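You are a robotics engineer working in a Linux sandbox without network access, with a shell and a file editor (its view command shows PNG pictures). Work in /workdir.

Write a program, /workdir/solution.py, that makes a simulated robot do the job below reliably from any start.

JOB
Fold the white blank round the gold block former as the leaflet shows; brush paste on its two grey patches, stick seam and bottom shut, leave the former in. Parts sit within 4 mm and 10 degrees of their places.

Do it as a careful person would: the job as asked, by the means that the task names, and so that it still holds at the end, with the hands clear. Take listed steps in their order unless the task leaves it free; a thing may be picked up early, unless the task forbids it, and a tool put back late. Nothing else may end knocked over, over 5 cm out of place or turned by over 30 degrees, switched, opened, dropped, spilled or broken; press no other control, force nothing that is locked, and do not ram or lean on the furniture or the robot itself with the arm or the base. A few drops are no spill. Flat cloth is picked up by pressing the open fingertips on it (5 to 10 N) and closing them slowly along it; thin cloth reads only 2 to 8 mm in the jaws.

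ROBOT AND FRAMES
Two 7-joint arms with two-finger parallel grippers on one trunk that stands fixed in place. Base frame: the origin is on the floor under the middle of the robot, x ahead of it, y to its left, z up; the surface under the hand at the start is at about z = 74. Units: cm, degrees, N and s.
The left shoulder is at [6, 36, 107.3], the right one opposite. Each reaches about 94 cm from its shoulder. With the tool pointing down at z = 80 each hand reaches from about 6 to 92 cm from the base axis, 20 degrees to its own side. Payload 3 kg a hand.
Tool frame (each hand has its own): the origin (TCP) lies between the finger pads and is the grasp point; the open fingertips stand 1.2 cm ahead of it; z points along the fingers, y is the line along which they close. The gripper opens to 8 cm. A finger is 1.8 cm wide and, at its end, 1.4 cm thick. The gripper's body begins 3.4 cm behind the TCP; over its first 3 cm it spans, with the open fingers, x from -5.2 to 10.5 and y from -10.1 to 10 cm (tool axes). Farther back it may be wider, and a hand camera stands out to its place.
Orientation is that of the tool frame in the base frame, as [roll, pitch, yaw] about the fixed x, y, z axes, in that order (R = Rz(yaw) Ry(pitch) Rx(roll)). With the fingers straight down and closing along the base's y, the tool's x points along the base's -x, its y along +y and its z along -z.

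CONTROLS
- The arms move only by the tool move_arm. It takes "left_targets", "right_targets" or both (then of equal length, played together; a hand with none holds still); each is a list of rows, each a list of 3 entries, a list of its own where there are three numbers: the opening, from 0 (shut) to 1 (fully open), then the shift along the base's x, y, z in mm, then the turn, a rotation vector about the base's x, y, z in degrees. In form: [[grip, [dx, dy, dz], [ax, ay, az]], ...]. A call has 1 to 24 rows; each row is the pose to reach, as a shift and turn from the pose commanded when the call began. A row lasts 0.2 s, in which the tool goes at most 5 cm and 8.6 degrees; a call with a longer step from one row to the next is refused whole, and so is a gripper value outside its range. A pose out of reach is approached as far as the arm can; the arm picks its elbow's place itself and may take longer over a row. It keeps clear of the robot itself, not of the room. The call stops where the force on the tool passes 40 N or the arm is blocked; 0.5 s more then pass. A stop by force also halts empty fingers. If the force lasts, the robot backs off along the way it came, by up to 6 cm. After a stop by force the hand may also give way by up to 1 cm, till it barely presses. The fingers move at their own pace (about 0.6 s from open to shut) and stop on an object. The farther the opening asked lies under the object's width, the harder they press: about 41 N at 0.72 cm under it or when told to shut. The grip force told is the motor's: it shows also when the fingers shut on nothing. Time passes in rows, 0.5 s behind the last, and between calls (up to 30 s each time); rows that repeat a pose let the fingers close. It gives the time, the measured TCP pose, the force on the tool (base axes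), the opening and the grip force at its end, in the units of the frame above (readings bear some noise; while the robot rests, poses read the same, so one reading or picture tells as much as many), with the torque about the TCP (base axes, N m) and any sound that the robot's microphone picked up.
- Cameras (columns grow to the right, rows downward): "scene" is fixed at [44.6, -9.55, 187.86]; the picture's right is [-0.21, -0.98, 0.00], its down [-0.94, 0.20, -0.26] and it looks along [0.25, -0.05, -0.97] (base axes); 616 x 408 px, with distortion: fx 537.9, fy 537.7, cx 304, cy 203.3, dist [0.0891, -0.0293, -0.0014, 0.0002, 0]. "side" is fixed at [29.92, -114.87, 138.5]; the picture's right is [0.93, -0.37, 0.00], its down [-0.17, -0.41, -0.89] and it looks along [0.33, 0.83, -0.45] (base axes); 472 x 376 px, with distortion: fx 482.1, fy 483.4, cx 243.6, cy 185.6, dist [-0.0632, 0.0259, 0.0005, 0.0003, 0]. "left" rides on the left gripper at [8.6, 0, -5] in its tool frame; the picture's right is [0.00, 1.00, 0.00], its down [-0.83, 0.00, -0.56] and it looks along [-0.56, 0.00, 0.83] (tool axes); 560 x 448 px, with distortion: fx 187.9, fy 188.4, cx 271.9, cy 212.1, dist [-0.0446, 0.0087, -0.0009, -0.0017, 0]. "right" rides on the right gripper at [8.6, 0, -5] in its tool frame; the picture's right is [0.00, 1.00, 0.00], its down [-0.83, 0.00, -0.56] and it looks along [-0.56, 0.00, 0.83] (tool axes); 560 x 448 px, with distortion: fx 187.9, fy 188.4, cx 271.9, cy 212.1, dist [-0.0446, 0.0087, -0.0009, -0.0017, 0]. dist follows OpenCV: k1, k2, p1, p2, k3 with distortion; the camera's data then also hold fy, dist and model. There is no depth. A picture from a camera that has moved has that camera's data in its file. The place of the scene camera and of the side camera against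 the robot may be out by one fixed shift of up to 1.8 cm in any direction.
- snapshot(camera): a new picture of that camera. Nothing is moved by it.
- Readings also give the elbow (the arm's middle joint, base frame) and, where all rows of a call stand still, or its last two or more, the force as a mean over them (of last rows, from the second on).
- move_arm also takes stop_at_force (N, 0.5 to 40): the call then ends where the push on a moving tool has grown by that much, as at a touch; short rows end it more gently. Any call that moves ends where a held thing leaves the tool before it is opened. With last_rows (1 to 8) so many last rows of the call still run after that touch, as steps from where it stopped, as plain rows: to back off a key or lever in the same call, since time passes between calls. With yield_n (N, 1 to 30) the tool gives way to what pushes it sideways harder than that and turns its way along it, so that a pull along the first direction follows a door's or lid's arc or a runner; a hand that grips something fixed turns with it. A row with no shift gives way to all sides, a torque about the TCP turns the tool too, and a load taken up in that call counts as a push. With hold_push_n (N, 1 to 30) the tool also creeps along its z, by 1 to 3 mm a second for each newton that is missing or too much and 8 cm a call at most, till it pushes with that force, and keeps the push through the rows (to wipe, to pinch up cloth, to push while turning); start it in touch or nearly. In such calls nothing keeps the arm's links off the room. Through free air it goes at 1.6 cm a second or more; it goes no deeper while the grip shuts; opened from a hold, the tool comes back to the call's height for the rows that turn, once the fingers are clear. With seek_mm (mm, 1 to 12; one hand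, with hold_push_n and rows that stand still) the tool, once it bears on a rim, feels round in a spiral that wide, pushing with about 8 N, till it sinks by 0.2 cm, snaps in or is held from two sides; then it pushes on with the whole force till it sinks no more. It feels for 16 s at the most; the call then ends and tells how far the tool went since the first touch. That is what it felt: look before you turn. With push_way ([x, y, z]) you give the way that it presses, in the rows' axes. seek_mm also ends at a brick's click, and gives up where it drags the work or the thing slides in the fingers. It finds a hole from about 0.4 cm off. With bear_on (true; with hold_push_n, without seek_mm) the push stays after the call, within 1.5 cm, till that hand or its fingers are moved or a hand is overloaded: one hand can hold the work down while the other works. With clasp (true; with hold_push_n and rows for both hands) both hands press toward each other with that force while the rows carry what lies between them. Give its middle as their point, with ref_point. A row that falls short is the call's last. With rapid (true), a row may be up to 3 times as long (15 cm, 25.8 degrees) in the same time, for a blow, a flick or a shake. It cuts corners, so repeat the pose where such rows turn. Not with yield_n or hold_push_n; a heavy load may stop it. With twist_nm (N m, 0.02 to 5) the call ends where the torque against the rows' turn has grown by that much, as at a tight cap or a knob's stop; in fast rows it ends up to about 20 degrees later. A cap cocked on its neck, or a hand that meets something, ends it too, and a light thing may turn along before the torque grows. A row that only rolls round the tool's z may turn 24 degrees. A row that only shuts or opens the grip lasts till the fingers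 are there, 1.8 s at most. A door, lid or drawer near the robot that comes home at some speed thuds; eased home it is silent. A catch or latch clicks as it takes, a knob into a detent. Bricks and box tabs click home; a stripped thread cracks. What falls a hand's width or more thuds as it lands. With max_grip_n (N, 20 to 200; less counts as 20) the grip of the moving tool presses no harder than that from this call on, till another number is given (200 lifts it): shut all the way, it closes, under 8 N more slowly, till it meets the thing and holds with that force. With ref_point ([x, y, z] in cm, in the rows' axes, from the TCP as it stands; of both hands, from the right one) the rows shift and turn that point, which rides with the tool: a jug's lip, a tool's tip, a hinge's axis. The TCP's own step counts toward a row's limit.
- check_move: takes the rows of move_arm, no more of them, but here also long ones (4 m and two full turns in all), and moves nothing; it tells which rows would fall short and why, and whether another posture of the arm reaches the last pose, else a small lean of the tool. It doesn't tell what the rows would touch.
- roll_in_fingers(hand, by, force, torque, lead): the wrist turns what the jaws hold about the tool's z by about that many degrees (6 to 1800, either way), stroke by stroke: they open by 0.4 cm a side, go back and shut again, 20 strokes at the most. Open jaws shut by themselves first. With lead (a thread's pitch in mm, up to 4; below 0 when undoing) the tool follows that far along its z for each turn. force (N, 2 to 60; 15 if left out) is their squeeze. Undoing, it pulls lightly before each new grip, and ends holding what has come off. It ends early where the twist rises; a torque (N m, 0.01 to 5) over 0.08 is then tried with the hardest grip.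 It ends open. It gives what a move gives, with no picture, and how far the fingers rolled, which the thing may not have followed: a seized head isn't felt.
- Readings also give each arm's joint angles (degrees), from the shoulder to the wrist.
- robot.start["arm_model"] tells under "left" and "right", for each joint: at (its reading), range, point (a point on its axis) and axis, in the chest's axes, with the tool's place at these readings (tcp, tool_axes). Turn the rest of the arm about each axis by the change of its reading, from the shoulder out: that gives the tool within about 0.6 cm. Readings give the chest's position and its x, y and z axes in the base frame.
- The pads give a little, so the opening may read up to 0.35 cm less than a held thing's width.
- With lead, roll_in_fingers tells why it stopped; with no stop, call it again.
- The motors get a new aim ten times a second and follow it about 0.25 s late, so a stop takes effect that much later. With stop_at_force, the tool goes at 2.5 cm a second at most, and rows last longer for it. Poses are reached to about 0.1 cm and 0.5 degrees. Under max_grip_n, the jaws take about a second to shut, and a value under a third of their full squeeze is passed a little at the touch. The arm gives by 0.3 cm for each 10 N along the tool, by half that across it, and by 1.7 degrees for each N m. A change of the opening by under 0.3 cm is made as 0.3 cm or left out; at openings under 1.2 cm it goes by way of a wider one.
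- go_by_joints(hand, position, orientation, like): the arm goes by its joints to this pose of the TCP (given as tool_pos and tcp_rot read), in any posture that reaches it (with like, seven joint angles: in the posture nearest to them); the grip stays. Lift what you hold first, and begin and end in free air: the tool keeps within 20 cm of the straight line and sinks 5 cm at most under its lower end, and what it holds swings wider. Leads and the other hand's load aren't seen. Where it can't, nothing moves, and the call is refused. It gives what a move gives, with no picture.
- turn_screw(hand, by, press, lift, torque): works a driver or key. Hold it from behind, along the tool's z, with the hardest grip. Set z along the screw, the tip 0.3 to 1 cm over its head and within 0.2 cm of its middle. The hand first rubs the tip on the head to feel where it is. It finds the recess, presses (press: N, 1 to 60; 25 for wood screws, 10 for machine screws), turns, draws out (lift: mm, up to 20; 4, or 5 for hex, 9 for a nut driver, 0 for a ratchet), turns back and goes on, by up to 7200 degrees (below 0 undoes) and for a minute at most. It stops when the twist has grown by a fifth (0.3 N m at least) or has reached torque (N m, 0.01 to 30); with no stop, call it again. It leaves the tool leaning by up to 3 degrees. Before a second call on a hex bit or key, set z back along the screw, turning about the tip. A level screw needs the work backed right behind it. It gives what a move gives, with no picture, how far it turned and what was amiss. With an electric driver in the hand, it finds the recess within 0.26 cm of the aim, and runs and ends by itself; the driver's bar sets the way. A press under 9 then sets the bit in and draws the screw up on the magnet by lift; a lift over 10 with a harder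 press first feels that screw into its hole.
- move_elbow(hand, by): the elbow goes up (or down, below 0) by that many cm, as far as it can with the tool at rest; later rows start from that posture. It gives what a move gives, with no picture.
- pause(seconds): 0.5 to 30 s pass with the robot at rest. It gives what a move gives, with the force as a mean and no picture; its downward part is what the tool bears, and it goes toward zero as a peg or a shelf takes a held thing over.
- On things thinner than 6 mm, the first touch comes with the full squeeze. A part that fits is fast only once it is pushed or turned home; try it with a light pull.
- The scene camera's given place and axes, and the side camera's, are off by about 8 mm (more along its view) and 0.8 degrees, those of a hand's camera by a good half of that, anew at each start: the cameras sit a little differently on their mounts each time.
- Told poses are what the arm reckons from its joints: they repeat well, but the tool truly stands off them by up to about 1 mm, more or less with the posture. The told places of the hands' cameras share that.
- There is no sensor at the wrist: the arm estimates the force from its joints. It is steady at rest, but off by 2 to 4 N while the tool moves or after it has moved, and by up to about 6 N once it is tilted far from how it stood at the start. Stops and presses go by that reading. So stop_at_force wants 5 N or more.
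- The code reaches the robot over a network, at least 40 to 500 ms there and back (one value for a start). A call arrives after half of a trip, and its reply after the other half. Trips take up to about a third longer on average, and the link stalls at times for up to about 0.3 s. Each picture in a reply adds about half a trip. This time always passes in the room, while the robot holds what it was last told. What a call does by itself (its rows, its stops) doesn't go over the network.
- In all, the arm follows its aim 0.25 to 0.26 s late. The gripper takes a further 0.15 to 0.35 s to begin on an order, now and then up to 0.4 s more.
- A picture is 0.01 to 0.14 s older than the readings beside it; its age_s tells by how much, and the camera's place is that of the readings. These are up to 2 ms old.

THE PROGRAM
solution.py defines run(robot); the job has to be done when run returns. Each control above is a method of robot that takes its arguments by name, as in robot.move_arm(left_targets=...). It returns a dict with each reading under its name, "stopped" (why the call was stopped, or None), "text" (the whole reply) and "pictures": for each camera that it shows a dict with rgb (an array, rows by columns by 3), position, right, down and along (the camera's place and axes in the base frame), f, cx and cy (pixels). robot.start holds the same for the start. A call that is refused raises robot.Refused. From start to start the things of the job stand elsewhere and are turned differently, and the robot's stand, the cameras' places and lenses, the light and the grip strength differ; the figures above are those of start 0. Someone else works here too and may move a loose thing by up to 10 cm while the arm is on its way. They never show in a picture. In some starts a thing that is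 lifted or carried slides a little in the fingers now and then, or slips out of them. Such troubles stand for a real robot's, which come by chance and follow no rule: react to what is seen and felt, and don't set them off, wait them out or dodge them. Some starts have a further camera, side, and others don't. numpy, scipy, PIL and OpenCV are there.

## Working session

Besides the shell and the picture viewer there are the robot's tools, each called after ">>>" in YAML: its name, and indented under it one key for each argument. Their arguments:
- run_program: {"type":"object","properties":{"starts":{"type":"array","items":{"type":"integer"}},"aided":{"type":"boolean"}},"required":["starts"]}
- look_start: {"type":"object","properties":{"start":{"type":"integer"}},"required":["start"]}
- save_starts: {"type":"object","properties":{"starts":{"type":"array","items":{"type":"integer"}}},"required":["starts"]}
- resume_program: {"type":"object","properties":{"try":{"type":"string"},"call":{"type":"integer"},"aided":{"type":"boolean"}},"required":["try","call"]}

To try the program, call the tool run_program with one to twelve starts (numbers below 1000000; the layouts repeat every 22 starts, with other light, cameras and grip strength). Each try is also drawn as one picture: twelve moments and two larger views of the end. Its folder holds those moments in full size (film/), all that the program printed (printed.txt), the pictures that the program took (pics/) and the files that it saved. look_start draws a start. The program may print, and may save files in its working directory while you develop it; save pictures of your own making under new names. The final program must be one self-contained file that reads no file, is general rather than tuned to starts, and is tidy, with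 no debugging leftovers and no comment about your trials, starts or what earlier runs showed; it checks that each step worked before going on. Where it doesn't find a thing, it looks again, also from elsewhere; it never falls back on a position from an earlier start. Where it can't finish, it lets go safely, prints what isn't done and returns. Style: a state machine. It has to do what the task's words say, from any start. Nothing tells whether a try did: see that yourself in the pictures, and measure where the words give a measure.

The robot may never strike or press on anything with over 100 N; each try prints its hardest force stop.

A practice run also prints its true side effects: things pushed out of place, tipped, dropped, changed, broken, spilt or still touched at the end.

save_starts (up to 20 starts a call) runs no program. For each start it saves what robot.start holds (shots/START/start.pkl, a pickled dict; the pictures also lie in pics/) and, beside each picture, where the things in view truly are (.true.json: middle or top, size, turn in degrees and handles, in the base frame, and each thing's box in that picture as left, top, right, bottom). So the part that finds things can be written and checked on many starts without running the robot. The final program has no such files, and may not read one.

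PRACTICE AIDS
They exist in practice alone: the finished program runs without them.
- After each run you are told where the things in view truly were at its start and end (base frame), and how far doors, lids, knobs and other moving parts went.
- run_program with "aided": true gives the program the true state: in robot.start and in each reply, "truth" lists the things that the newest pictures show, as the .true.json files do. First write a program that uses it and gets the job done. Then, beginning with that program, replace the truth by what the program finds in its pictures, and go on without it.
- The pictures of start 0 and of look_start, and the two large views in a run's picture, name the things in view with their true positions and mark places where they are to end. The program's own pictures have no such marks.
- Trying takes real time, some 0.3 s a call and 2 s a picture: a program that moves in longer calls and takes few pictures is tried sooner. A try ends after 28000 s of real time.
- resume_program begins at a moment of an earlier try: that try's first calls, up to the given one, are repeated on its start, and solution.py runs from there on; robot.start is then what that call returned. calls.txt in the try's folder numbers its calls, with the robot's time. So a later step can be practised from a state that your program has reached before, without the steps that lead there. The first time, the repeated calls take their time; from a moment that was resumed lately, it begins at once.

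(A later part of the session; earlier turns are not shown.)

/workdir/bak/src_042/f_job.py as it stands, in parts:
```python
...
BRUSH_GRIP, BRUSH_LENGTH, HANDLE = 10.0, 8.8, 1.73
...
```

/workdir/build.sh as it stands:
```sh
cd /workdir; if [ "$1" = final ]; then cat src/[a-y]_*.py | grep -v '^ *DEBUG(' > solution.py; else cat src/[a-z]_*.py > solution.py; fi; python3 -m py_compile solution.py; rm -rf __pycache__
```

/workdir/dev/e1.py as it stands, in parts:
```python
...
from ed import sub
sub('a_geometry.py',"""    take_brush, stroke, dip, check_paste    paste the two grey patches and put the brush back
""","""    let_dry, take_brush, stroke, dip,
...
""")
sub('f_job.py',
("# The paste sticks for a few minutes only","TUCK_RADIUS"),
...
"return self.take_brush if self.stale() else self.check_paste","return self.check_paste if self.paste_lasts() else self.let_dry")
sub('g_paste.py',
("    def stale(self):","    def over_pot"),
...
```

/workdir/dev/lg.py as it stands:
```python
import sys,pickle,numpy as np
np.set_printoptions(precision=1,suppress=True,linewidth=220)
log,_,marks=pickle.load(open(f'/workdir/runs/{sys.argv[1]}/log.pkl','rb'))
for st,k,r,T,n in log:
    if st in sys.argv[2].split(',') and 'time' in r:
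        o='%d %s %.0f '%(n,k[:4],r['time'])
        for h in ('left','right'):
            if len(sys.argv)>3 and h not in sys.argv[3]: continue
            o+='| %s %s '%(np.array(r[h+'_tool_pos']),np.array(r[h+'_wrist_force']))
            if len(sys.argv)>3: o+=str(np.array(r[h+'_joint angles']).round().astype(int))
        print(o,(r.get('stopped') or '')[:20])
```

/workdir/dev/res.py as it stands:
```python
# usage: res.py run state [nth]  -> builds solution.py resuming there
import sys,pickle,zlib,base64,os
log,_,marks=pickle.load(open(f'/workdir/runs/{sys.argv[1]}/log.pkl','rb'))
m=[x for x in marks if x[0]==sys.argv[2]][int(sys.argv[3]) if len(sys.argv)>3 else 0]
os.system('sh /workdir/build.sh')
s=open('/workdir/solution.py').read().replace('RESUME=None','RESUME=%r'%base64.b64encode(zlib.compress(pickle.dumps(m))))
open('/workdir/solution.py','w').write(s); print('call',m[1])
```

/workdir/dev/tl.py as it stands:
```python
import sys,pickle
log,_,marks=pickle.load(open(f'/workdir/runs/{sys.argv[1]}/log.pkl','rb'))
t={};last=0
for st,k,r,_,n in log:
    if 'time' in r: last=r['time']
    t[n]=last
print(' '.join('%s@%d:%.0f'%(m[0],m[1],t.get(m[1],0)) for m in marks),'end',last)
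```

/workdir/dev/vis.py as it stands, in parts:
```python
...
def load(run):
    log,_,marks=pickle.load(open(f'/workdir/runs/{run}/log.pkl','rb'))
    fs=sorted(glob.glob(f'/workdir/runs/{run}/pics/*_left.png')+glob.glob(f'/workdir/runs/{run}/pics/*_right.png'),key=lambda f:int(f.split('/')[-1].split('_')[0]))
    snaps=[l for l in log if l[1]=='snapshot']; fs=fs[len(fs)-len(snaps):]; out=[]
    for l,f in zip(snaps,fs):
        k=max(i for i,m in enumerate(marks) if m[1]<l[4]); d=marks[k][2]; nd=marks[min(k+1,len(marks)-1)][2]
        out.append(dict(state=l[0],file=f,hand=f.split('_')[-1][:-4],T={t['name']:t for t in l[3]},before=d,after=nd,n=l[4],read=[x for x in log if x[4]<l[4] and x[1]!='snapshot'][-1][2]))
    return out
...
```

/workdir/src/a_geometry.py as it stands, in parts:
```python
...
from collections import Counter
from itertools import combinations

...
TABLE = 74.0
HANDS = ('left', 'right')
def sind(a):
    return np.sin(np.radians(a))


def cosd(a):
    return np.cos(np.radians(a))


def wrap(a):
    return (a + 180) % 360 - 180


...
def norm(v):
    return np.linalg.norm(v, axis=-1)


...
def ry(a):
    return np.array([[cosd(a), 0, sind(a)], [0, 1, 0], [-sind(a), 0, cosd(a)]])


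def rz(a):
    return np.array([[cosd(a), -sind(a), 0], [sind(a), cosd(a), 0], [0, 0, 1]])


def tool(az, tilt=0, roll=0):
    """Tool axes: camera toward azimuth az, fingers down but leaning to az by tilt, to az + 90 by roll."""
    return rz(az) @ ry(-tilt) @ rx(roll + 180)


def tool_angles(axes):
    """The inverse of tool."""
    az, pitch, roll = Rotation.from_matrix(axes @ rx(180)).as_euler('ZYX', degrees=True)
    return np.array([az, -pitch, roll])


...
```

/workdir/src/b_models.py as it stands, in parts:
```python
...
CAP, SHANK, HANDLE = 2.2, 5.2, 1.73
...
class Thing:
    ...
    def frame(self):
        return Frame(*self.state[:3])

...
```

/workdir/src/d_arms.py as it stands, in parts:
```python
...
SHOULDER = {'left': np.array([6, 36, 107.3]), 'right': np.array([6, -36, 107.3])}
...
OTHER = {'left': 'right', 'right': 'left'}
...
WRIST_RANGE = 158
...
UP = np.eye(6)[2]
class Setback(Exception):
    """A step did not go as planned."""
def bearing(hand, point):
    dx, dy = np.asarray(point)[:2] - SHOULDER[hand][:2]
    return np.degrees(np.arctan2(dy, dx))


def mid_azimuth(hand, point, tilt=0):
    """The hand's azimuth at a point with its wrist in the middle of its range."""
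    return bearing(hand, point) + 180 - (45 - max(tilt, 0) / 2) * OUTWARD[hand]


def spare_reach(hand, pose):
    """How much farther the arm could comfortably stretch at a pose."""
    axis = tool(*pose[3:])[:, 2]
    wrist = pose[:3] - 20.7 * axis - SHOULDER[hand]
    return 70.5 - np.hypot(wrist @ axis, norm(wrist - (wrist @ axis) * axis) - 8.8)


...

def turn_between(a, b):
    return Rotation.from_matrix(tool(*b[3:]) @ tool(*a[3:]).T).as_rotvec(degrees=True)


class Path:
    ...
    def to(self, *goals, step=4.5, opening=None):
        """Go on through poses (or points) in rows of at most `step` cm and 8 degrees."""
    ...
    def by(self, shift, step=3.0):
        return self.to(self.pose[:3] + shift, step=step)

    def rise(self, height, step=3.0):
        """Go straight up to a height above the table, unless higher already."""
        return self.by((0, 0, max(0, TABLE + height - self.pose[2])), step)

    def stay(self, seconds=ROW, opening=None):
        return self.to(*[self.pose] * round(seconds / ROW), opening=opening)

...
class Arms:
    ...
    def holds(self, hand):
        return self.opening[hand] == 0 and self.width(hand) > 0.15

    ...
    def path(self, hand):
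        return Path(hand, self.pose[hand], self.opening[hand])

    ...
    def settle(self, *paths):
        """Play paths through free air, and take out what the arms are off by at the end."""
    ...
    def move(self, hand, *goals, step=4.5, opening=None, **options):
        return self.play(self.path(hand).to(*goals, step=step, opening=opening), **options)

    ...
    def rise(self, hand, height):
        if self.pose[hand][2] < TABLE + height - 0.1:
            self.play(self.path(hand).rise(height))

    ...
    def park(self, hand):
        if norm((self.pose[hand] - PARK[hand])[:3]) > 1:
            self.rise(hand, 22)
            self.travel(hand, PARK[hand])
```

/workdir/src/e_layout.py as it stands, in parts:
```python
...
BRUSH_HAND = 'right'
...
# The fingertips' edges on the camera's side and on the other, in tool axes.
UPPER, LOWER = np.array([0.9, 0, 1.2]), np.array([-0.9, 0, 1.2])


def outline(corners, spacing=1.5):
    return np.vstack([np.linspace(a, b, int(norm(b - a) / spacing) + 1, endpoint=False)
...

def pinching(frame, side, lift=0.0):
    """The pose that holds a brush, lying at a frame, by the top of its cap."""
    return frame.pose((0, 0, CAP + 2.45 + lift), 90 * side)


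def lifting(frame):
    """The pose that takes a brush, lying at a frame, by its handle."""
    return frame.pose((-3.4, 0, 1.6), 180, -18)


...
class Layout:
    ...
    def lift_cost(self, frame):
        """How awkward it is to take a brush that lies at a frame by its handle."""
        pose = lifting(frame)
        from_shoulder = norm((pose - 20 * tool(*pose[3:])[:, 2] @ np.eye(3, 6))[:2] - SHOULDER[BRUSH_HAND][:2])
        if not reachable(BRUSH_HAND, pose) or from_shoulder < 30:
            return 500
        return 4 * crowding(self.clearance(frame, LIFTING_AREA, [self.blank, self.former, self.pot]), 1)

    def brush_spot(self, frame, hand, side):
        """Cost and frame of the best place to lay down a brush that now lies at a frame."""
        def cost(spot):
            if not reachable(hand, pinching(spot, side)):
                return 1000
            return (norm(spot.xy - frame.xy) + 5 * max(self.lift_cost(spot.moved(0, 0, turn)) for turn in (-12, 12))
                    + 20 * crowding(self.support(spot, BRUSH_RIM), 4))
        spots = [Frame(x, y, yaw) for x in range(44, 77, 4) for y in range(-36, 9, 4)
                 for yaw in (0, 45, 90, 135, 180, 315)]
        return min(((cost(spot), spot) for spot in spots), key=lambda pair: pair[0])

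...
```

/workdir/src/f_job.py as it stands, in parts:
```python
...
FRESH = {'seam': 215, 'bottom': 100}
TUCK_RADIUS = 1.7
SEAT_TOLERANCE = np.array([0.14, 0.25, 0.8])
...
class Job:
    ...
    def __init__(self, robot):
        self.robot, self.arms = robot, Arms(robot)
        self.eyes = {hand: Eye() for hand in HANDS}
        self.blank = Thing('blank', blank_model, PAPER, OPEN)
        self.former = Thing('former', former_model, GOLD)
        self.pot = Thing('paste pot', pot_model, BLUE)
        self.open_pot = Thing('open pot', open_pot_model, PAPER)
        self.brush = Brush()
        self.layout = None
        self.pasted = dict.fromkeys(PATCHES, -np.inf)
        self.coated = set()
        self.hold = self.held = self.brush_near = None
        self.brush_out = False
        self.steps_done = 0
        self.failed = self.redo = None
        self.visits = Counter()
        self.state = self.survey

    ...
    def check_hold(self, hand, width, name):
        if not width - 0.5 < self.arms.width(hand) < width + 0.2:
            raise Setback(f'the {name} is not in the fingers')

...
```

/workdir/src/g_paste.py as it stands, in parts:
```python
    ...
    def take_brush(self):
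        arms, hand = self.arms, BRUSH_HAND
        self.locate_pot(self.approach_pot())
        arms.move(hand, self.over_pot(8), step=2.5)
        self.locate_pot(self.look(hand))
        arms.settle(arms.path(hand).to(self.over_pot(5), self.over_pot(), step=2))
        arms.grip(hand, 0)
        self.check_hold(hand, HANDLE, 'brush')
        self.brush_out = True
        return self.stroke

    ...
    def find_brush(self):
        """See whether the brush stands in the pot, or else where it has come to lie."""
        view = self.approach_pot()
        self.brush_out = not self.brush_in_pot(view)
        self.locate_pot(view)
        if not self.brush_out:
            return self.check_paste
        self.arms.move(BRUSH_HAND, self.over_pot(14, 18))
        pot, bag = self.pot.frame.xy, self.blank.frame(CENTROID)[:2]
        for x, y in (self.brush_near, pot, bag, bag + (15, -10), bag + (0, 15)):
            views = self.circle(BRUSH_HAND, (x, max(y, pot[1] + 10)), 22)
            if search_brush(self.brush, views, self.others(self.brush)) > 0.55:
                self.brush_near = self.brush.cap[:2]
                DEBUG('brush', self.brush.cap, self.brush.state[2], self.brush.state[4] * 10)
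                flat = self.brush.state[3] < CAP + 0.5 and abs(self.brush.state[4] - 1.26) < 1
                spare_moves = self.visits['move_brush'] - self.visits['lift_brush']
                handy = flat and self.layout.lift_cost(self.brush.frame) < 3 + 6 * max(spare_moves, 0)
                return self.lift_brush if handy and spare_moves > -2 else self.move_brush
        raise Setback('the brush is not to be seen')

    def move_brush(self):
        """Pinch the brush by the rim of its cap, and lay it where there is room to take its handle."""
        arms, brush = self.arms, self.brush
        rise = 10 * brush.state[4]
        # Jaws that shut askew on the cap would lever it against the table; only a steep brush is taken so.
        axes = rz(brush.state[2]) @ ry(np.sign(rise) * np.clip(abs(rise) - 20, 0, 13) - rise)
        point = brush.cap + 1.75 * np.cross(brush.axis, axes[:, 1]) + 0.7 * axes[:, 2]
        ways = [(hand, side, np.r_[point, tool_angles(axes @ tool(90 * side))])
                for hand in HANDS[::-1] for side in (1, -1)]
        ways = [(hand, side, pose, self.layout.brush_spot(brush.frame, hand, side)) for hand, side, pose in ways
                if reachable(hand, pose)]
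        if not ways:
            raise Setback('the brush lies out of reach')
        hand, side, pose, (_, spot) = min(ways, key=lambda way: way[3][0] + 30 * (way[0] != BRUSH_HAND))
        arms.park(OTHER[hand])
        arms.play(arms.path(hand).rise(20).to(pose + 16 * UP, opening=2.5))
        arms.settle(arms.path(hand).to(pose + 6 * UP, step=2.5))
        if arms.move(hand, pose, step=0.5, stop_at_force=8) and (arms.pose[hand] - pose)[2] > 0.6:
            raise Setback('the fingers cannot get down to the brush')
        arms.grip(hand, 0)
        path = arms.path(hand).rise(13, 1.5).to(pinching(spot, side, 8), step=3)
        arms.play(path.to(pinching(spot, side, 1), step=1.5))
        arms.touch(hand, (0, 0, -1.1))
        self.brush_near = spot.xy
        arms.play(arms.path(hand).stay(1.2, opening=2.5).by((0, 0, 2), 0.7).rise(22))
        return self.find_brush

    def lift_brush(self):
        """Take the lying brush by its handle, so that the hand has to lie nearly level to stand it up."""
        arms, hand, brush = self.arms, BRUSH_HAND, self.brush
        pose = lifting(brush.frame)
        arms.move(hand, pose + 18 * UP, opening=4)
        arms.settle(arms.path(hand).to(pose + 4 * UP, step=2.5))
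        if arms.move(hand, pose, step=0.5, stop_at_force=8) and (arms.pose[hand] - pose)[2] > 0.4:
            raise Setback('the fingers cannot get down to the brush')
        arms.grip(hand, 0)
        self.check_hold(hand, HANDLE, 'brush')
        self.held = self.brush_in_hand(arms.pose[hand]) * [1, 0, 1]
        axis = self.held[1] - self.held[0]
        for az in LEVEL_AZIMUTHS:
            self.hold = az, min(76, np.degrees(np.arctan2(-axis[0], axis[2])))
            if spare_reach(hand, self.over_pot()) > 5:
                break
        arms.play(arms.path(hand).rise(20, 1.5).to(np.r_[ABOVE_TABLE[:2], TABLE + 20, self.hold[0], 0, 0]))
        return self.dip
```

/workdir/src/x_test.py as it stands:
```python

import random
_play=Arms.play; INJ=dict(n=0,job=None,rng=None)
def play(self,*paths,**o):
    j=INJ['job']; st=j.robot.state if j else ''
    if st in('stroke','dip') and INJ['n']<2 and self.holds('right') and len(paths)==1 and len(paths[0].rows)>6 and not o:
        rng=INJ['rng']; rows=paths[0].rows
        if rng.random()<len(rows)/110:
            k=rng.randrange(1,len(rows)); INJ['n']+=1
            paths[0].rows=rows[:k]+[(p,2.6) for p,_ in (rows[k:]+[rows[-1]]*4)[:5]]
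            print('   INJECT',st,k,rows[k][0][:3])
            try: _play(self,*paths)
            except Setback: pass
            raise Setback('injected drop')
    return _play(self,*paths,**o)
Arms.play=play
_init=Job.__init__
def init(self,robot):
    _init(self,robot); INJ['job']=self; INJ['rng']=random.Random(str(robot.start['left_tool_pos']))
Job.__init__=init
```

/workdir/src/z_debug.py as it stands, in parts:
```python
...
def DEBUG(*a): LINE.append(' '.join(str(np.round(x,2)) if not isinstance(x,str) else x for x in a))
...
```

```bash
cd /workdir; head -16 runs/059_start46/printed.txt | cut -c1-170; python3 dev/lg.py 059_start46 move_brush right | head -30 | cut -c1-150; echo; head -24 runs/059_start79/printed.txt | cut -c1-190
```

```text
   INJECT stroke 17 [62.4  -1.65 91.13]
stroke: injected drop
find_brush t=135 {brush [54.4   5.92 76.23] 307.32 11.86} true [54.2, 6.2, 76.2] 102
move_brush: the fingers cannot get down to the brush
find_brush t=177 {brush [54.44  5.91 76.35] 306.67 13.85} true [54.2, 6.3, 76.2] 102
move_brush: the fingers cannot get down to the brush
find_brush t=221 {brush [54.46  5.96 76.26] 307.5 13.09} true [54.2, 6.3, 76.2] 102
move_brush: the fingers cannot get down to the brush
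find_brush t=264 {brush [54.4   5.87 76.49] 306.26 14.23} true [54.2, 6.3, 76.2] 102
move_brush: the fingers cannot get down to the brush
find_brush t=308 {brush [54.45  5.94 76.42] 307.13 14.43} true [54.2, 6.3, 76.2] 102
move_brush: the fingers cannot get down to the brush
find_brush t=350 {brush [54.58  5.95 76.44] 308.73 15.72} true [54.2, 6.3, 76.2] 102
move_brush: the fingers cannot get down to the brush
find_brush t=392 {brush [54.4   5.89 76.46] 306.31 13.87} true [54.2, 6.3, 76.2] 102
move_brush: the fingers cannot get down to the brush
79 move 146 | [54.2  6.3 94.6] [0.4 0.2 0.2] [   3   34   48  102  -42   63 -149] 
80 move 148 | [54.1  6.4 84.7] [ 1.3 -0.8  2.3] [   6   44   43  102  -50   56 -143] 
81 move 149 | [54.1  6.3 84.5] [ 2.9 -0.2  0.6] [   6   44   43  102  -50   56 -143] 
82 move 151 | [54.1  6.3 80.2] [ 0.9 -0.3  2.4] [   9   48   40  101  -53   53 -141] stopped in row 11 (r
96 move 188 | [54.1  6.4 94.7] [ 0.8  0.6 -0.3] [   0   37   53  101  -47   67 -145] 
97 move 189 | [54.1  6.5 84.7] [ 0.4 -0.2  1.7] [   4   46   47  101  -55   60 -140] 
98 move 190 | [54.1  6.3 84.8] [-1.1 -0.9  0.3] [   4   46   47  102  -55   60 -139] 
99 move 193 | [54.1  6.4 80.1] [1.2 1.6 2.7] [   7   50   43  100  -58   57 -137] stopped in row 11 (r
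113 move 232 | [54.1  6.4 94.7] [ 0.3  0.1 -1.4] [   6   33   44  102  -40   63 -150] 
114 move 233 | [54.1  6.4 84.7] [0.6 0.8 0.6] [  10   42   38  102  -47   55 -144] 
115 move 234 | [54.1  6.4 84.7] [1.6 0.7 1. ] [  10   42   38  102  -48   55 -144] 
116 move 237 | [54.1  6.4 80.1] [ 0.3  0.2 -0.8] [  13   46   35  101  -51   52 -141] stopped in row 11 (r
130 move 276 | [54.1  6.4 94.7] [1.3 0.5 0.1] [   1   36   52  101  -46   66 -146] 
131 move 277 | [54.   6.4 84.7] [ 2.   0.7 -0.1] [   6   45   45  102  -54   59 -140] 
132 move 278 | [54.1  6.3 85. ] [ 0.3  0.4 -0.3] [   6   45   45  101  -54   60 -139] 
133 move 281 | [54.   6.3 80.1] [0.  1.3 1.2] [   8   49   41  100  -57   57 -137] stopped in row 12 (r
147 move 319 | [54.1  6.4 94.8] [-0.2 -0.9 -0.3] [   7   33   44  101  -41   64 -149] 
148 move 320 | [54.1  6.5 84.8] [ 0.9 -0.7  0.3] [  11   42   38  102  -49   56 -143] 
149 move 322 | [54.1  6.4 84.8] [ 2.  -0.8 -0.1] [  11   42   38  102  -49   56 -143] 
150 move 324 | [54.1  6.4 80.1] [-0.9  0.9  1.7] [  13   46   35  101  -52   53 -140] stopped in row 11 (r
164 move 361 | [54.1  6.5 94.8] [0.6 1.5 1.2] [   2   36   51  101  -48   67 -147] 
165 move 362 | [54.1  6.5 84.8] [ 1.  -0.3  0.9] [   7   45   44  101  -55   60 -141] 
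166 move 365 | [54.2  6.6 80. ] [0.5 2.2 1.9] [   9   50   41  100  -58   57 -139] stopped in row 11 (r
180 move 402 | [54.   6.4 94.9] [2.1 1.5 1.7] [   0   37   53  101  -47   67 -145] 
181 move 404 | [54.1  6.4 84.9] [0.1 0.  0.5] [   5   45   46  101  -54   60 -139] 
182 move 406 | [54.   6.5 80.1] [ 1.6 -0.8  1.2] [   7   51   43  100  -59   58 -137] stopped in row 11 (r
196 move 444 | [54.2  6.3 94.7] [ 1.  -0.1 -0.2] [   7   33   44  101  -41   64 -149] 
197 move 445 | [54.2  6.4 84.7] [ 0.1 -0.5  0. ] [  12   42   38  102  -48   56 -143] 
198 move 446 | [54.2  6.4 84.8] [ 0.5 -0.2 -0.7] [  11   41   38  102  -49   55 -143] 
199 move 449 | [54.2  6.4 80.1] [1.1 0.8 1.3] [  13   46   35  101  -52   52 -141] stopped in row 11 (r

   INJECT dip 5 [45.44 -8.68 91.  ]
dip: injected drop
find_brush t=131 {brush [ 47.16 -21.67  76.23] 472.64 15.76} true [47.5, -22.2, 76.1] 103
find_brush t=178 {brush [ 47.06 -24.4   76.08] 454.92 14.63} true [47.2, -24.9, 76.1] 103
   INJECT dip 10 [ 49.92 -39.47  90.74]
dip: injected drop
find_brush t=217 {brush [ 46.44 -43.94  76.17] 486.92 14.34} true [46.8, -44.3, 76.1] 103
find_brush t=260 {brush [ 42.76 -35.35  76.14] 411.51 14.12} true [42.6, -35.7, 76.1] 103
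   TEXT 133 ['stopped in row 6 (right hand): the held thing left the tool; the commanded pose is now the measured one']
lift_brush: the move ended early: stopped in row 6 (right hand): the held thing left the tool; the commanded pose is now the measured one
find_brush t=296 {brush [ 26.62 -40.74  76.41] 496.06 17.06} true [27.1, -41.1, 76.1] 103
   TEXT 148 ["right hand out of reach, approached as far as the arm can: row 3 (row 3: the arm would meet the robot's body; short by 1.4 cm and 0.0 degr
move_brush: the move ended early: it fell short
   TEXT 154 ["right hand out of reach, approached as far as the arm can: row 10 (row 10: the arm would meet the robot's body; short by 1.6 cm and 5.0 de
find_brush: the move ended early: it fell short
find_brush t=314 true [27.1, -41.1, 76.1] 103
   TEXT 160 ['right hand out of reach, approached as far as the arm can: row 11 (row 11: joint 2, 4 at its end (1 is at the shoulder); short by 2.6 cm a
find_brush: the move ended early: it fell short
find_brush t=326 true [27.1, -41.1, 76.1] 103
   TEXT 166 ["right hand out of reach, approached as far as the arm can: row 10 (row 10: the arm would meet the robot's body; short by 1.6 cm and 5.0 de
find_brush: the move ended early: it fell short
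find_brush t=338 true [27.1, -41.1, 76.1] 103
   TEXT 172 ['right hand out of reach, approached as far as the arm can: row 11 (row 11: joint 2, 4 at its end (1 is at the shoulder); short by 2.6 cm a
find_brush: the move ended early: it fell shortTraceback (most recent call last):
  File "/workdir/dev/lg.py", line 11, in <module>
    print(o,(r.get('stopped') or '')[:20])
    ~~~~~^^^^^^^^^^^^^^^^^^^^^^^^^^^^^^^^^
BrokenPipeError: [Errno 32] Broken pipe
```

```bash
cd /workdir; ls runs/059_start46/film runs/059_start79/film; ls runs/059_start46/pics | grep png | sort -n | sed -n 20,50p | tr '\n' ' '
```

```text
runs/059_start46/film:
00_0s.png
01_53s.png
02_125s.png
03_214s.png
04_427s.png
05_656s.png
06_910s.png
07_1128s.png
08_1551s.png
09_1911s.png
10_2489s.png
11_2669s.png

runs/059_start79/film:
00_0s.png
01_46s.png
02_71s.png
03_105s.png
04_160s.png
05_227s.png
06_282s.png
07_399s.png
08_553s.png
09_722s.png
10_803s.png
11_921s.png
080_right.png 089_right.png 093_right.png 095_right.png 099_right.png 110_right.png 114_right.png 116_right.png 120_right.png 131_right.png 134_right.png 137_right.png 140_right.png 151_right.png 154_right.png 156_right.png 160_right.png 171_right.png 174_right.png 176_right.png 180_right.png 190_right.png 193_right.png 196_right.png 199_right.png 208_right.png 212_right.png 214_right.png 217_right.png 226_right.png 229_right.png 
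```

```bash
cd /workdir; python3 - <<'E'
import cv2,numpy as np
a=[cv2.imread(f'runs/059_start46/pics/{n}_right.png') for n in ('089','093','095')]
b=cv2.imread('runs/059_start46/film/03_214s.png'); print(b.shape)
top=np.hstack([cv2.resize(x[40:290,130:430],None,fx=1.5,fy=1.5) for x in a])
b=cv2.resize(b,(top.shape[1],int(b.shape[0]*top.shape[1]/b.shape[1])))
cv2.imwrite('pics/a.png',np.vstack([top,b[:700]]))
E
```

```text
(400, 640, 3)
```

View /workdir/pics/a.png

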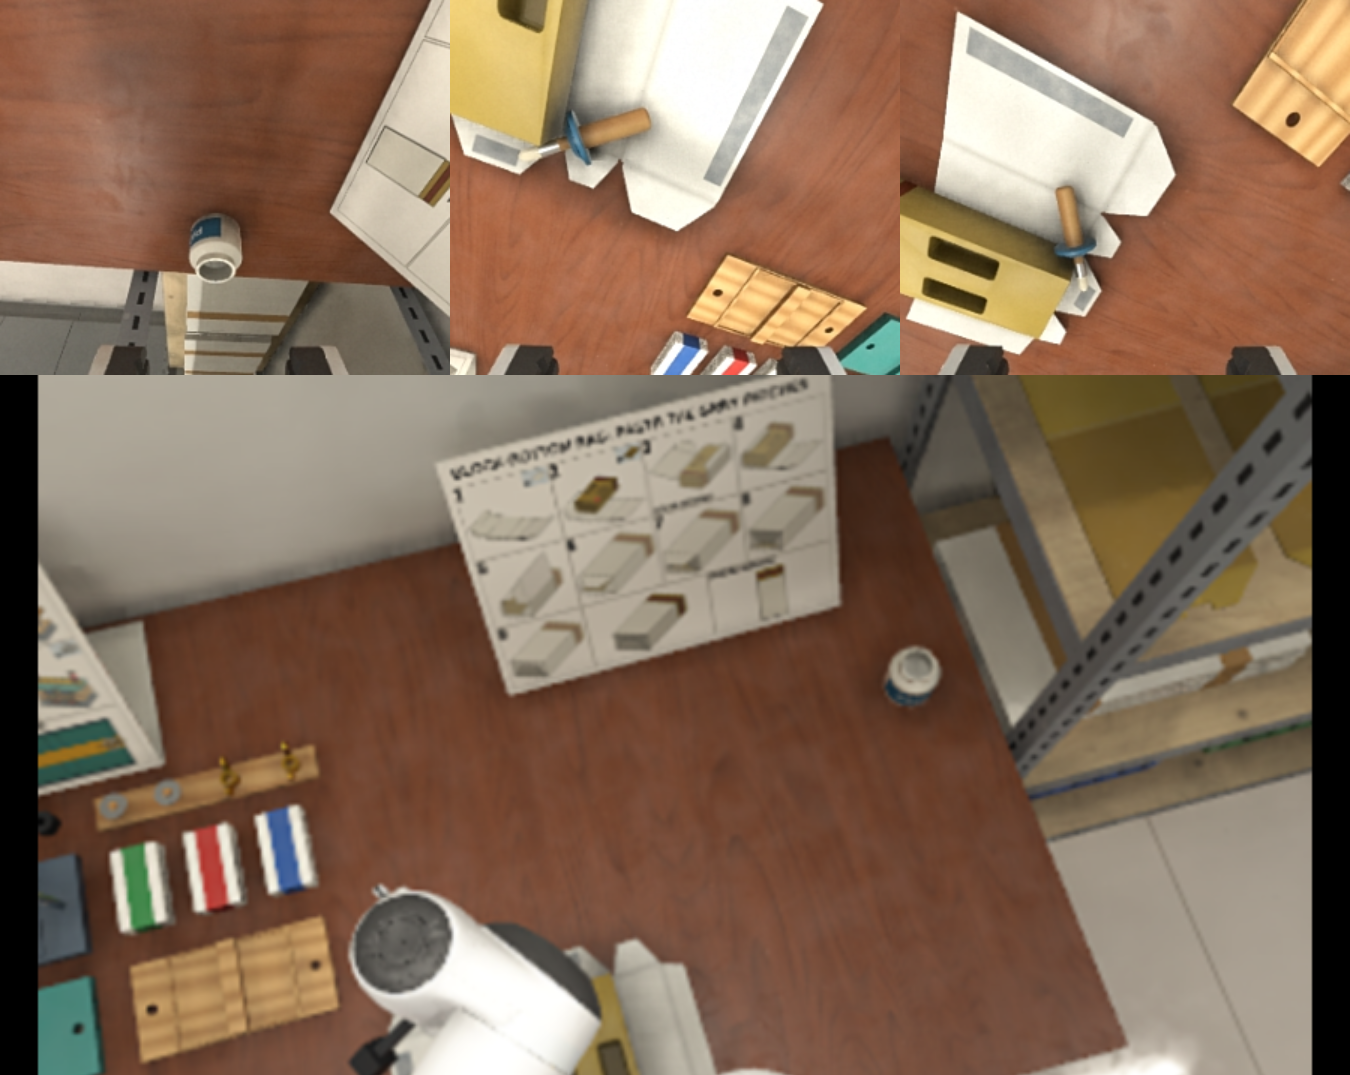

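```bash
cd /workdir; python3 dev/lg.py 059_start79 lift_brush,move_brush,find_brush,retreat right | awk '$1>=128 && $1<=162' | cut -c1-150; python3 - <<'E'
import pickle
log,m,marks=pickle.load(open('runs/059_start79/log.pkl','rb'))
print([j['range'] for j in m['right']['joints']] if 'joints' in m['right'] else m['right'])
E
```

```text
128 move 264 | [ 40.7 -38.   93.6] [ 0.4  0.2 -1. ] [ 27 -31 -43 170 -11  25 -55] 
129 move 266 | [ 40.7 -38.1  79.6] [-1.7  0.3 -0.2] [ 109  -21 -122  168   12   -7  -78] 
130 move 267 | [ 40.7 -38.   79.6] [-1.6 -0.5 -0.5] [ 109  -21 -122  168   12   -7  -78] 
131 move 269 | [ 40.6 -38.   75.5] [-0.4  0.3  0.3] [ 123  -30 -136  165   13  -15  -83] 
132 move 271 | [ 40.6 -38.   75.5] [-0.3  0.7  0.2] [ 123  -30 -136  165   13  -15  -83] 
133 move 273 | [ 40.6 -38.   83.4] [-0.4  0.2  0.1] [ 80 -16 -92 170   8   1 -74] stopped in row 6 (ri
134 move 275 | [ 39.8 -39.   88. ] [-0.4 -0.7 -0.3] [ 39 -21 -57 172  -3  13 -65] 
135 move 276 | [ 39.8 -39.   98. ] [-0.3  0.1 -1. ] [ 20 -40 -37 169 -11  37 -54] 
136 go_b 280 | [ 58.  -19.9 102. ] [-1.3 -0.3  0.1] [ 21   3  -3 123   0  54  67] 
137 move 282 | [ 52.5 -36.   96. ] [ 0.3  0.9 -1.3] [ 12  -4  -8 142 -23  44 105] 
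139 move 283 | [ 52.2 -32.1  98. ] [-1.3  0.3 -0.6] [ 14  -6  -5 140 -21  48 108] 
140 move 286 | [ 40.6 -38.1  96. ] [-1.2  0.2 -1. ] [ 19 -28 -25 163 -16  44  10] 
142 move 289 | [ 40.6 -38.1  96. ] [ 0.5  0.1 -0.2] [  4 -26  -8 163  -6  43  87] 
144 move 294 | [ 40.6 -38.1  96. ] [-0.2  0.4 -1.6] [ 30 -31 -38 162 -25  47 -46] 
145 move 296 | [ 40.6 -38.   96. ] [-0.6 -0.3 -1.9] [ 34 -32 -41 162 -29  48 -66] 
147 move 302 | [ 27.1 -41.2  94.8] [-0.9 -0.8  0.5] [ 13 -52 -40 173 -22  68 -45] 
148 move 304 | [ 27.1 -41.3  88.6] [ 0.4 -0.9 -1.3] [ 33 -60 -73 174 -52  69 -28] 
149 move 305 | [ 27.1 -41.2  98. ] [-0.8 -0.3 -1.6] [ 30 -71 -55 169 -36  86 -27] 
150 go_b 308 | [ 58.  -19.9 102. ] [-1.1  0.4 -0.5] [ 20   3  -3 123   0  54  67] 
151 move 310 | [ 52.5 -36.   96. ] [ 0.2  0.8 -0.8] [ 12  -4  -8 142 -22  44 105] 
153 move 311 | [ 52.2 -32.1  98. ] [ 0.1  0.1 -1.7] [ 14  -6  -5 140 -21  49 108] 
154 move 314 | [ 30.9 -38.7  96.2] [-1.1 -0.3 -0.2] [ 45 -85 -61 174 -62  86  57] 
155 move 315 | [ 30.9 -38.7  98.1] [-1.4  0.2 -0.5] [ 46 -85 -57 172 -58  88  57] 
156 go_b 318 | [ 58. -20. 102.] [-0.7 -0.3  0.4] [ 22   3  -5 123   0  54  67] 
157 move 321 | [ 52.5 -35.8  96. ] [0.  1.7 0. ] [ 13  -4 -10 142 -23  44 105] 
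159 move 322 | [ 52.2 -32.   98.1] [-0.5  1.7 -1.1] [ 16  -6  -6 140 -21  49 108] 
160 move 326 | [ 29.6 -39.2  96.4] [-1.   0.9  0.1] [-64 -99  64 174  66 100 -46] 
161 move 327 | [ 29.6 -39.2  98. ] [-1.   0.5 -1.4] [-64 -96  60 173  61  98 -45] 
162 go_b 332 | [ 58. -20. 102.] [-0.5 -0.7  0.4] [ 12   2   6 123   0  54  67] 
{'at': [-0.99, -6.14, 0.7, 130.8, 0.12, 55.38, -0.35], 'range': [[-164.0, 164.0], [-99.0, 99.0], [-164.0, 164.0], [6.0, 174.0], [-164.0, 164.0], [-33.0, 179.0], [-209.0, 119.0]], 'point': [[6.0, -36.0, 0.0], [6.0, -36.0, 0.0], [2.62, -35.94, 31.42], [10.83, -35.98, 32.3], [47.1, -36.19, 17.25], [47.1, -36.19, 17.25], [55.9, -36.24, 6.54]], 'axis': [[0.0, 0.0, 1.0], [0.0172, 0.9999, 0.0], [-0.1069, 0.0018, 0.9943], [0.0051, 1.0, -0.0013], [0.8225, -0.0049, -0.5687], [0.0063, 1.0, 0.0004], [-0.0006, 0.0004, -1.0]], 'slides': [False, False, False, False, False, False, False], 'tcp': [55.89, -36.23, -3.46], 'tool_axes': [[-1.0, 0.0002, 0.0006], [0.0002, 1.0, 0.0004], [-0.0006, 0.0004, -1.0]]}
```

```bash
cd /workdir; python3 - <<'E'
import sys; sys.path.insert(0,'dev'); from ed import sub
sub('d_arms.py',("def spare_reach(hand, pose):","def turn_between"),'''def wrist_offset(hand, pose):
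    return pose[:3] - 20.7 * tool(*pose[3:])[:, 2] - SHOULDER[hand]


def spare_reach(hand, pose):
    """How much farther the arm could comfortably stretch at a pose."""
    axis, wrist = tool(*pose[3:])[:, 2], wrist_offset(hand, pose)
    return 70.5 - np.hypot(wrist @ axis, norm(wrist - (wrist @ axis) * axis) - 8.8)


def cramped(hand, pose):
    return norm(wrist_offset(hand, pose)[:2]) < 30


def reachable(hand, pose):
    twist = abs(wrap(pose[3] - mid_azimuth(hand, pose, pose[4])))
    return spare_reach(hand, pose) > 0 and twist < WRIST_RANGE and not cramped(hand, pose)


def within_reach(hand, pose):
    """The pose, moved toward the shoulder or away from it as far as needed."""
    pose = np.array(pose, float)
    outward = np.array([cosd(bearing(hand, pose)), sind(bearing(hand, pose))])
    while spare_reach(hand, pose) < 2:
        pose[:2] -= outward
    while cramped(hand, pose):
        pose[:2] += outward
    return pose


''')
sub('e_layout.py',("def pinching(frame, side","def lifting"),'''def pinching(frame, grip, height=CAP, rise=0.0):
    """The pose that holds a brush from above. grip names the part that is held, and the hand's turn and tilt.

    Jaws that shut askew on the cap would lever it against the table, so they lean with it, unless it is steep.
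    """
    part, turn, tilt = grip
    along, off, az, _ = PINCHES[part]
    lean = rise - np.sign(rise) * np.clip(abs(rise) - 20, 0, 13) if part == 'cap' else 0
    axes = rz(frame.yaw) @ ry(-lean) @ tool(az + turn, tilt)
    return np.r_[frame(ry(-rise) @ (along, 0, 0) + (0, 0, height)) - off * axes[:, 2], tool_angles(axes)]


''',"""UPPER, LOWER = np.array([0.9, 0, 1.2]), np.array([-0.9, 0, 1.2])
""","""UPPER, LOWER = np.array([0.9, 0, 1.2]), np.array([-0.9, 0, 1.2])
# Where a fallen brush is pinched: how far along it and off its axis, with which azimuth and opening.
PINCHES = {'cap': (0, 2.45, 90, 2.5), 'handle': (-2.4, 0.7, 0, 3.2)}
""","""        pose = lifting(frame)
        from_shoulder = norm((pose - 20 * tool(*pose[3:])[:, 2] @ np.eye(3, 6))[:2] - SHOULDER[BRUSH_HAND][:2])
        if not reachable(BRUSH_HAND, pose) or from_shoulder < 30:
""","""        if not reachable(BRUSH_HAND, lifting(frame)):
""","def brush_spot(self, frame, hand, side):","def brush_spot(self, frame, hand, grip):","pinching(spot, side)):","pinching(spot, grip)):","for x in range(44, 77, 4) for y in range(-36, 9, 4)","for x in range(52, 77, 4) for y in range(-36, 9, 4)")
sub('f_job.py',"""        self.steps_done = 0
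""","""        self.steps_done = self.misses = 0
""","""TUCK_RADIUS =""","""# So many tries in a row at a fallen brush may come to nothing.
MISSES = 9
TUCK_RADIUS =""")
sub('g_paste.py',"""        if not self.brush_out:
            return self.check_paste
        self.arms.move""","""        if not self.brush_out:
            return self.check_paste
        if self.misses >= MISSES:
            return self.finish
        self.arms.move""","""        raise Setback('the brush is not to be seen')
""","""        self.misses += 1
        raise Setback('the brush is not to be seen')
""",("    def move_brush(self):","    def lift_brush"),'''    def choose_pinch(self):
        """Hand, grip and pose that pinch the brush, and where to lay it. After a miss, the next kind of grip is tried."""
        brush, kinds = self.brush, []
        for tilt, part in product((0, 25), PINCHES):
            poses = {grip: pinching(brush.frame, grip, brush.state[3], 10 * brush.state[4])
                     for grip in ((part, 0, tilt), (part, 180, tilt))}
            ways = [(hand, grip, pose) for hand in HANDS for grip, pose in poses.items() if reachable(hand, pose)]
            kinds += [ways] * bool(ways)
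        self.misses += 1
        if not kinds:
            raise Setback('the brush lies out of reach')
        options = [(*way, *self.layout.brush_spot(brush.frame, *way[:2])) for way in kinds[(self.misses - 1) % len(kinds)]]
        hand, grip, pose, _, spot = min(options, key=lambda option: option[3] + 30 * (option[0] != BRUSH_HAND))
        return hand, grip, pose, spot

    def move_brush(self):
        """Pinch the brush from above, and lay it where there is room to take its handle."""
        arms, (hand, grip, pose, spot) = self.arms, self.choose_pinch()
        opening = PINCHES[grip[0]][3]
        DEBUG(hand, str(grip))
        arms.park(OTHER[hand])
        arms.play(arms.path(hand).rise(20).to(pose + 16 * UP, opening=opening))
        arms.settle(arms.path(hand).to(pose + 6 * UP, step=2.5))
        if arms.move(hand, pose, step=0.5, stop_at_force=8) and (arms.pose[hand] - pose)[2] > 0.6:
            raise Setback('the fingers cannot get down to the brush')
        arms.grip(hand, 0)
        if not arms.holds(hand):
            raise Setback('the fingers missed the brush')
        self.misses = 0
        arms.play(arms.path(hand).rise(pose[2] - TABLE + 8.5, 1.5).to(pinching(spot, grip, CAP + 9), step=3))
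        arms.move(hand, pinching(spot, grip, CAP - 0.9), step=0.3, stop_at_force=7)
        self.brush_near = spot.xy
        arms.play(arms.path(hand).stay(1.2, opening).by((0, 0, 2), 0.7).rise(22))
        return self.find_brush

''',"""        self.check_hold(hand, HANDLE, 'brush')
        self.held = self.brush_in_hand""","""        self.check_hold(hand, HANDLE, 'brush')
        self.misses = 0
        self.held = self.brush_in_hand""")
sub('a_geometry.py',"from itertools import combinations","from itertools import combinations, product")
E
rm src/x_test.py; python3 dev/res.py 059_start46 find_brush 0
```

```text
call 66
```

>>> resume_program:
  try: "059_start46"
  call: 66
  aided: true

```text
start 46: the program ran to its end; ended at 495 s after 153 calls; force stops 0; side effects: none; picture: runs/060_start46/film.png
truly, at the start (base frame, cm): white bag blank middle [68.5, -21.2, 74.0], turned -113.0 degrees; gold block former middle [73.0, 1.2, 76.6], turned 95.0 degrees; white bag blank inner bottom flap middle [53.6, -31.5, 76.0], turned to 21.5 degrees (shut 90.0, open 0.0); white bag blank front middle [62.5, -35.4, 75.4], turned to 8.1 degrees (shut 90.0, open 0.0); white bag blank left tuck middle [63.0, -10.6, 75.2], turned to 24.0 degrees (shut 90.0, open 0.0); white bag blank right tuck middle [57.0, -24.6, 74.8], turned to 24.0 degrees (shut 90.0, open 0.0); white bag blank right side middle [65.6, -28.4, 74.2], turned to 3.6 degrees (shut 90.0, open 0.0); white bag blank outer bottom flap middle [59.5, -17.3, 74.9], turned to 25.5 degrees (shut 90.0, open 0.0); white bag blank seam flap middle [73.5, -10.7, 75.9], turned to 22.0 degrees (shut 90.0, open 0.0); press board middle [65.8, 34.2, 74.8], turned -90.0 degrees; white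 bag blank left side middle [71.7, -14.1, 74.6], turned to 11.0 degrees (shut 90.0, open 0.0); paste pot brush middle [80.3, -48.9, 80.8], turned -96.0 degrees; blue banded bundle middle [79.5, 26.2, 75.1], turned -90.0 degrees; paste pot middle [80.3, -48.9, 77.1], turned -96.0 degrees; red banded bundle middle [79.5, 34.2, 75.1], turned -90.0 degrees
truly, at the end (base frame, cm): white bag blank middle [47.7, -1.0, 74.0], turned 88.0 degrees; gold block former middle [45.5, -0.9, 76.7], turned 88.0 degrees
truly, parts that move: white bag blank inner bottom flap turns from 90 (shut) to 0 (open) degrees: 21.5 at the start, 19.8 to 89.9 on the way, 89.4 at the end; white bag blank front turns from 90 (shut) to 0 (open) degrees: 8.1 at the start, 6.8 to 89.6 on the way, 89.6 at the end; white bag blank left tuck turns from 90 (shut) to 0 (open) degrees: 24 at the start, 24 to 101.1 on the way, 89 at the end; white bag blank right tuck turns from 90 (shut) to 0 (open) degrees: 24 at the start, 17.5 to 100.9 on the way, 89 at the end; white bag blank right side turns from 90 (shut) to 0 (open) degrees: 3.6 at the start, 0 to 91.3 on the way, 90.6 at the end; white bag blank outer bottom flap turns from 90 (shut) to 0 (open) degrees: 25.5 at the start, 22.7 to 90.5 on the way, 90.1 at the end; white bag blank seam flap turns from 90 (shut) to 0 (open) degrees: 22 at the start, 22 to 92 on the way, 89.1 at the end; white bag blank left side turns from 90 (shut) to 0 (open) degrees: 11 at the start, 11 to 90.7 on the way, 90.7 at the end
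find_brush t=133 {brush [54.42  5.95 76.24] 307.84 11.58} true [54.2, 6.2, 76.2] 102
move_brush: the fingers cannot get down to the brush
find_brush t=172 {right ('cap', 0, 0); brush [54.47  5.93 76.42] 307.15 14.82} true [54.2, 6.3, 76.2] 102
find_brush t=223 {right ('handle', 0, 0); brush [68.24 -8.12 76.2 ] 180.51 13.64} true [68.7, -8.1, 76.1] 103
check_paste t=262 {paste [0. 0.] [1.82 1.38]} err[-0.   -0.05 -0.15] FinW[-0.06 10.53  0.  ] 
check_paste t=331 {paste [1.   0.84] [1.76 1.27]} err[-0.01 -0.05 -0.17] FinW[-0.06 10.53  0.  ] 
inspect t=490 {push -0.08 age 161.1; outer 0.96; home 0.13} err[0.17 0.02 0.2 ] FinW[ 0.02 10.33  0.  ] 
The bag is folded and stuck, with the former in it.
```

```bash
cd /workdir; python3 dev/tl.py 059_start79 | tr ' ' '\n' | grep -n find_brush | head -6 | tr '\n' ' '; python3 dev/res.py 059_start79 find_brush 4
```

```text
10:find_brush@57:111 12:find_brush@77:159 16:find_brush@96:196 18:find_brush@115:240 21:find_brush@134:275 24:find_brush@148:304 call 134
```

>>> resume_program:
  try: "059_start79"
  call: 134
  aided: true

```text
start 79: the program ran to its end; ended at 1683 s after 436 calls; force stops 0; side effects: none; picture: runs/061_start79/film.png
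truly, at the start (base frame, cm): white bag blank middle [59.6, -24.4, 74.0], turned 98.0 degrees; gold block former middle [62.9, 4.1, 76.6], turned 72.0 degrees; paste pot brush middle [53.7, -49.6, 80.8], turned -118.0 degrees; white bag blank seam flap middle [60.8, -35.9, 75.9], turned to 22.0 degrees (shut 90.0, open 0.0); white bag blank left side middle [60.6, -32.1, 74.6], turned to 11.0 degrees (shut 90.0, open 0.0); paste pot middle [53.7, -49.6, 77.1], turned -118.0 degrees; wing nut middle [74.6, 23.9, 76.0], turned 0.0 degrees; blue banded bundle middle [64.5, 26.2, 75.1], turned -90.0 degrees; white bag blank inner bottom flap middle [66.9, -7.8, 76.0], turned to 21.5 degrees (shut 90.0, open 0.0); white bag blank left tuck middle [69.8, -30.6, 75.2], turned to 24.0 degrees (shut 90.0, open 0.0); wing nut middle [74.6, 30.9, 76.0], turned 0.0 degrees; white bag blank outer bottom flap middle [69.3, -23.0, 74.9], turned to 25.5 degrees (shut 90.0, open 0.0); white bag blank front middle [57.3, -9.1, 75.4], turned to 8.1 degrees (shut 90.0, open 0.0); white bag blank right side middle [58.3, -16.7, 74.2], turned to 3.6 degrees (shut 90.0, open 0.0); red banded bundle middle [64.5, 34.2, 75.1], turned -90.0 degrees; parts rail middle [74.6, 33.7, 75.2], turned -90.0 degrees
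truly, at the end (base frame, cm): white bag blank middle [45.4, -2.7, 74.0], turned 91.0 degrees; gold block former middle [43.2, -2.7, 76.7], turned 91.0 degrees; paste pot brush middle [53.8, -50.0, 80.8], turned -130.0 degrees; paste pot middle [53.8, -49.9, 77.1], turned -118.0 degrees; press board middle [50.8, 34.2, 74.8], turned -90.0 degrees; green banded bundle middle [64.5, 42.2, 75.1], turned -90.0 degrees
truly, parts that move: white bag blank seam flap turns from 90 (shut) to 0 (open) degrees: 22 at the start, 18.2 to 89.8 on the way, 88.5 at the end; white bag blank left side turns from 90 (shut) to 0 (open) degrees: 11 at the start, -0.1 to 93.2 on the way, 91.3 at the end; white bag blank inner bottom flap turns from 90 (shut) to 0 (open) degrees: 21.5 at the start, 21.5 to 92.3 on the way, 87.9 at the end; white bag blank left tuck turns from 90 (shut) to 0 (open) degrees: 24 at the start, 24 to 97.8 on the way, 88.1 at the end; white bag blank outer bottom flap turns from 90 (shut) to 0 (open) degrees: 25.5 at the start, 22.7 to 91 on the way, 86.1 at the end; white bag blank front turns from 90 (shut) to 0 (open) degrees: 8.1 at the start, 7.5 to 90.2 on the way, 90.2 at the end; white bag blank right side turns from 90 (shut) to 0 (open) degrees: 3.6 at the start, 1.7 to 91.3 on the way, 90 at the end; white bag blank right tuck turns from 90 (shut) to 0 (open) degrees: 24 at the start, 24 to 98.6 on the way, 88.2 at the end
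); brush [ 51.42 -31.68  76.09] 361.29 14.1} true [51.1, -31.7, 76.1] 103
check_paste t=424 {paste [1. 0.] [1.79 1.42]} err[-0.01  0.06  0.2 ] FinW[ 0.1  10.33  0.  ] 
   TEXT 232 ['stopped in row 11 (right hand): the held thing left the tool; the commanded pose is now the measured one']
dip: the move ended early: stopped in row 11 (right hand): the held thing left the tool; the commanded pose is now the measured one
find_brush t=541 {brush [ 53.16 -37.67  76.15] 446.25 14.74} true [53.2, -38.1, 76.1] 103
find_brush t=591 {right ('cap', 0, 0); brush [ 51.85 -31.98  76.17] 360.82 15.25} true [51.5, -32.0, 76.1] 103
check_paste t=632 {paste [1.   0.84] [1.72 1.27]} err[-0.02  0.04  0.19] FinW[ 0.1  10.33  0.  ] 
   TEXT 329 ['stopped in row 11 (right hand): the held thing left the tool; the commanded pose is now the measured one']
dip: the move ended early: stopped in row 11 (right hand): the held thing left the tool; the commanded pose is now the measured one
find_brush t=949 {brush [ 51.25 -38.98  76.22] 437.79 14.62} true [51.2, -39.5, 76.1] 103
find_brush t=1002 {right ('cap', 0, 0); brush [ 51.71 -30.53  76.11] 369.37 14.74} true [51.3, -30.6, 76.1] 103
check_paste t=1042 {paste [1.   0.88] [1.73 1.28]} err[-0.01  0.06  0.2 ] FinW[ 0.1  10.33  0.  ] 
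   TEXT 414 ['stopped in row 6 (right hand): the held thing left the tool; the commanded pose is now the measured one']
stroke: the move ended early: stopped in row 6 (right hand): the held thing left the tool; the commanded pose is now the measured one
find_brush t=1311 true [53.9, -49.8, 80.8] 0
check_paste t=1316 {paste [1.   0.88] [1.73 1.27]} err[-0.    0.07  0.2 ] FinW[ 0.1  10.33  0.  ] 
   TEXT 433 ['heard: thud', 'stopped in row 15 (right hand): the held thing left the tool; the commanded pose is now the measured one']
stroke: the move ended early: stopped in row 15 (right hand): the held thing left the tool; the commanded pose is now the measured one
find_brush t=1356 {brush [ 52.31 -13.55  76.41] 271.09 -5.2} true [52.5, -13.1, 76.4] 85
find_brush t=1409 {right ('cap', 0, 0); brush [ 51.96 -24.49  76.13] 450.72 14.41} true [52.1, -24.9, 76.1] 103
check_paste t=1444 {paste [1.   0.84] [1.74 1.27]} err[-0.04  0.06 -0.06] FinW[ 0.24 10.33  1.  ] 
check_paste t=1513 {paste [1.   0.88] [1.61 1.27]} err[-0.05  0.03 -0.07] FinW[ 0.24 10.33  1.  ] 
inspect t=1679 {push 0.2 age 165.9; outer 0.8; home 0.01} err[-0.06  0.06 -0.37] FinW[ 0.04 10.33  0.  ] 
The bag is folded and stuck, with the former in it.
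```

```bash
cd /workdir; ls src; sh build.sh final; wc -l solution.py; awk 'length>120{print FILENAME":"FNR": "length}' solution.py; grep -n -i -E "debug|truth|inject|pickle|open\(" solution.py; python3 -m pyflakes solution.py 2>&1 | head; python3 - <<'E'
import ast,re,collections
s=open('/workdir/solution.py').read(); t=ast.parse(s)
names=[n.name for n in ast.walk(t) if isinstance(n,(ast.FunctionDef,ast.ClassDef))]
for n in t.body:
    if isinstance(n,ast.Assign):
        names+=[x.id for tg in n.targets for x in ast.walk(tg) if isinstance(x,ast.Name)]
print([n for n in set(names) if len(re.findall(r'\b'+n+r'\b',s))<2])
E
```

```text
a_geometry.py
b_models.py
c_vision.py
d_arms.py
e_layout.py
f_job.py
g_paste.py
h_fold.py
y_main.py
z_debug.py
1767 solution.py
solution.py:1476: 122
solution.py:1486: 123
python3.13: No module named pyflakes
['__call__']
```

```bash
cd /workdir; python3 - <<'E'
import sys; sys.path.insert(0,'dev'); from ed import sub
sub('g_paste.py','''"""Hand, grip and pose that pinch the brush, and where to lay it. After a miss, the next kind of grip is tried."""''',
'''"""Hand, grip and pose that pinch the brush, and where to lay it. A miss leads to the next kind of grip."""''',
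"""        self.misses += 1
        if not kinds:
            raise Setback('the brush lies out of reach')
        options = [(*way, *self.layout.brush_spot(brush.frame, *way[:2])) for way in kinds[(self.misses - 1) % len(kinds)]]
""","""        self.misses += 1
        if not kinds:
            raise Setback('the brush lies out of reach')
        ways = kinds[(self.misses - 1) % len(kinds)]
        options = [(*way, *self.layout.brush_spot(brush.frame, *way[:2])) for way in ways]
""","""            kinds += [ways] * bool(ways)
""","""            if ways:
                kinds.append(ways)
""")
E
sh build.sh final; awk 'length>120{print FILENAME":"FNR": "length}' solution.py; cp -r src bak/src_062; md5sum solution.py
```

```text
ba8bebb28ce5b9ebecfb258172380d3d  solution.py
```

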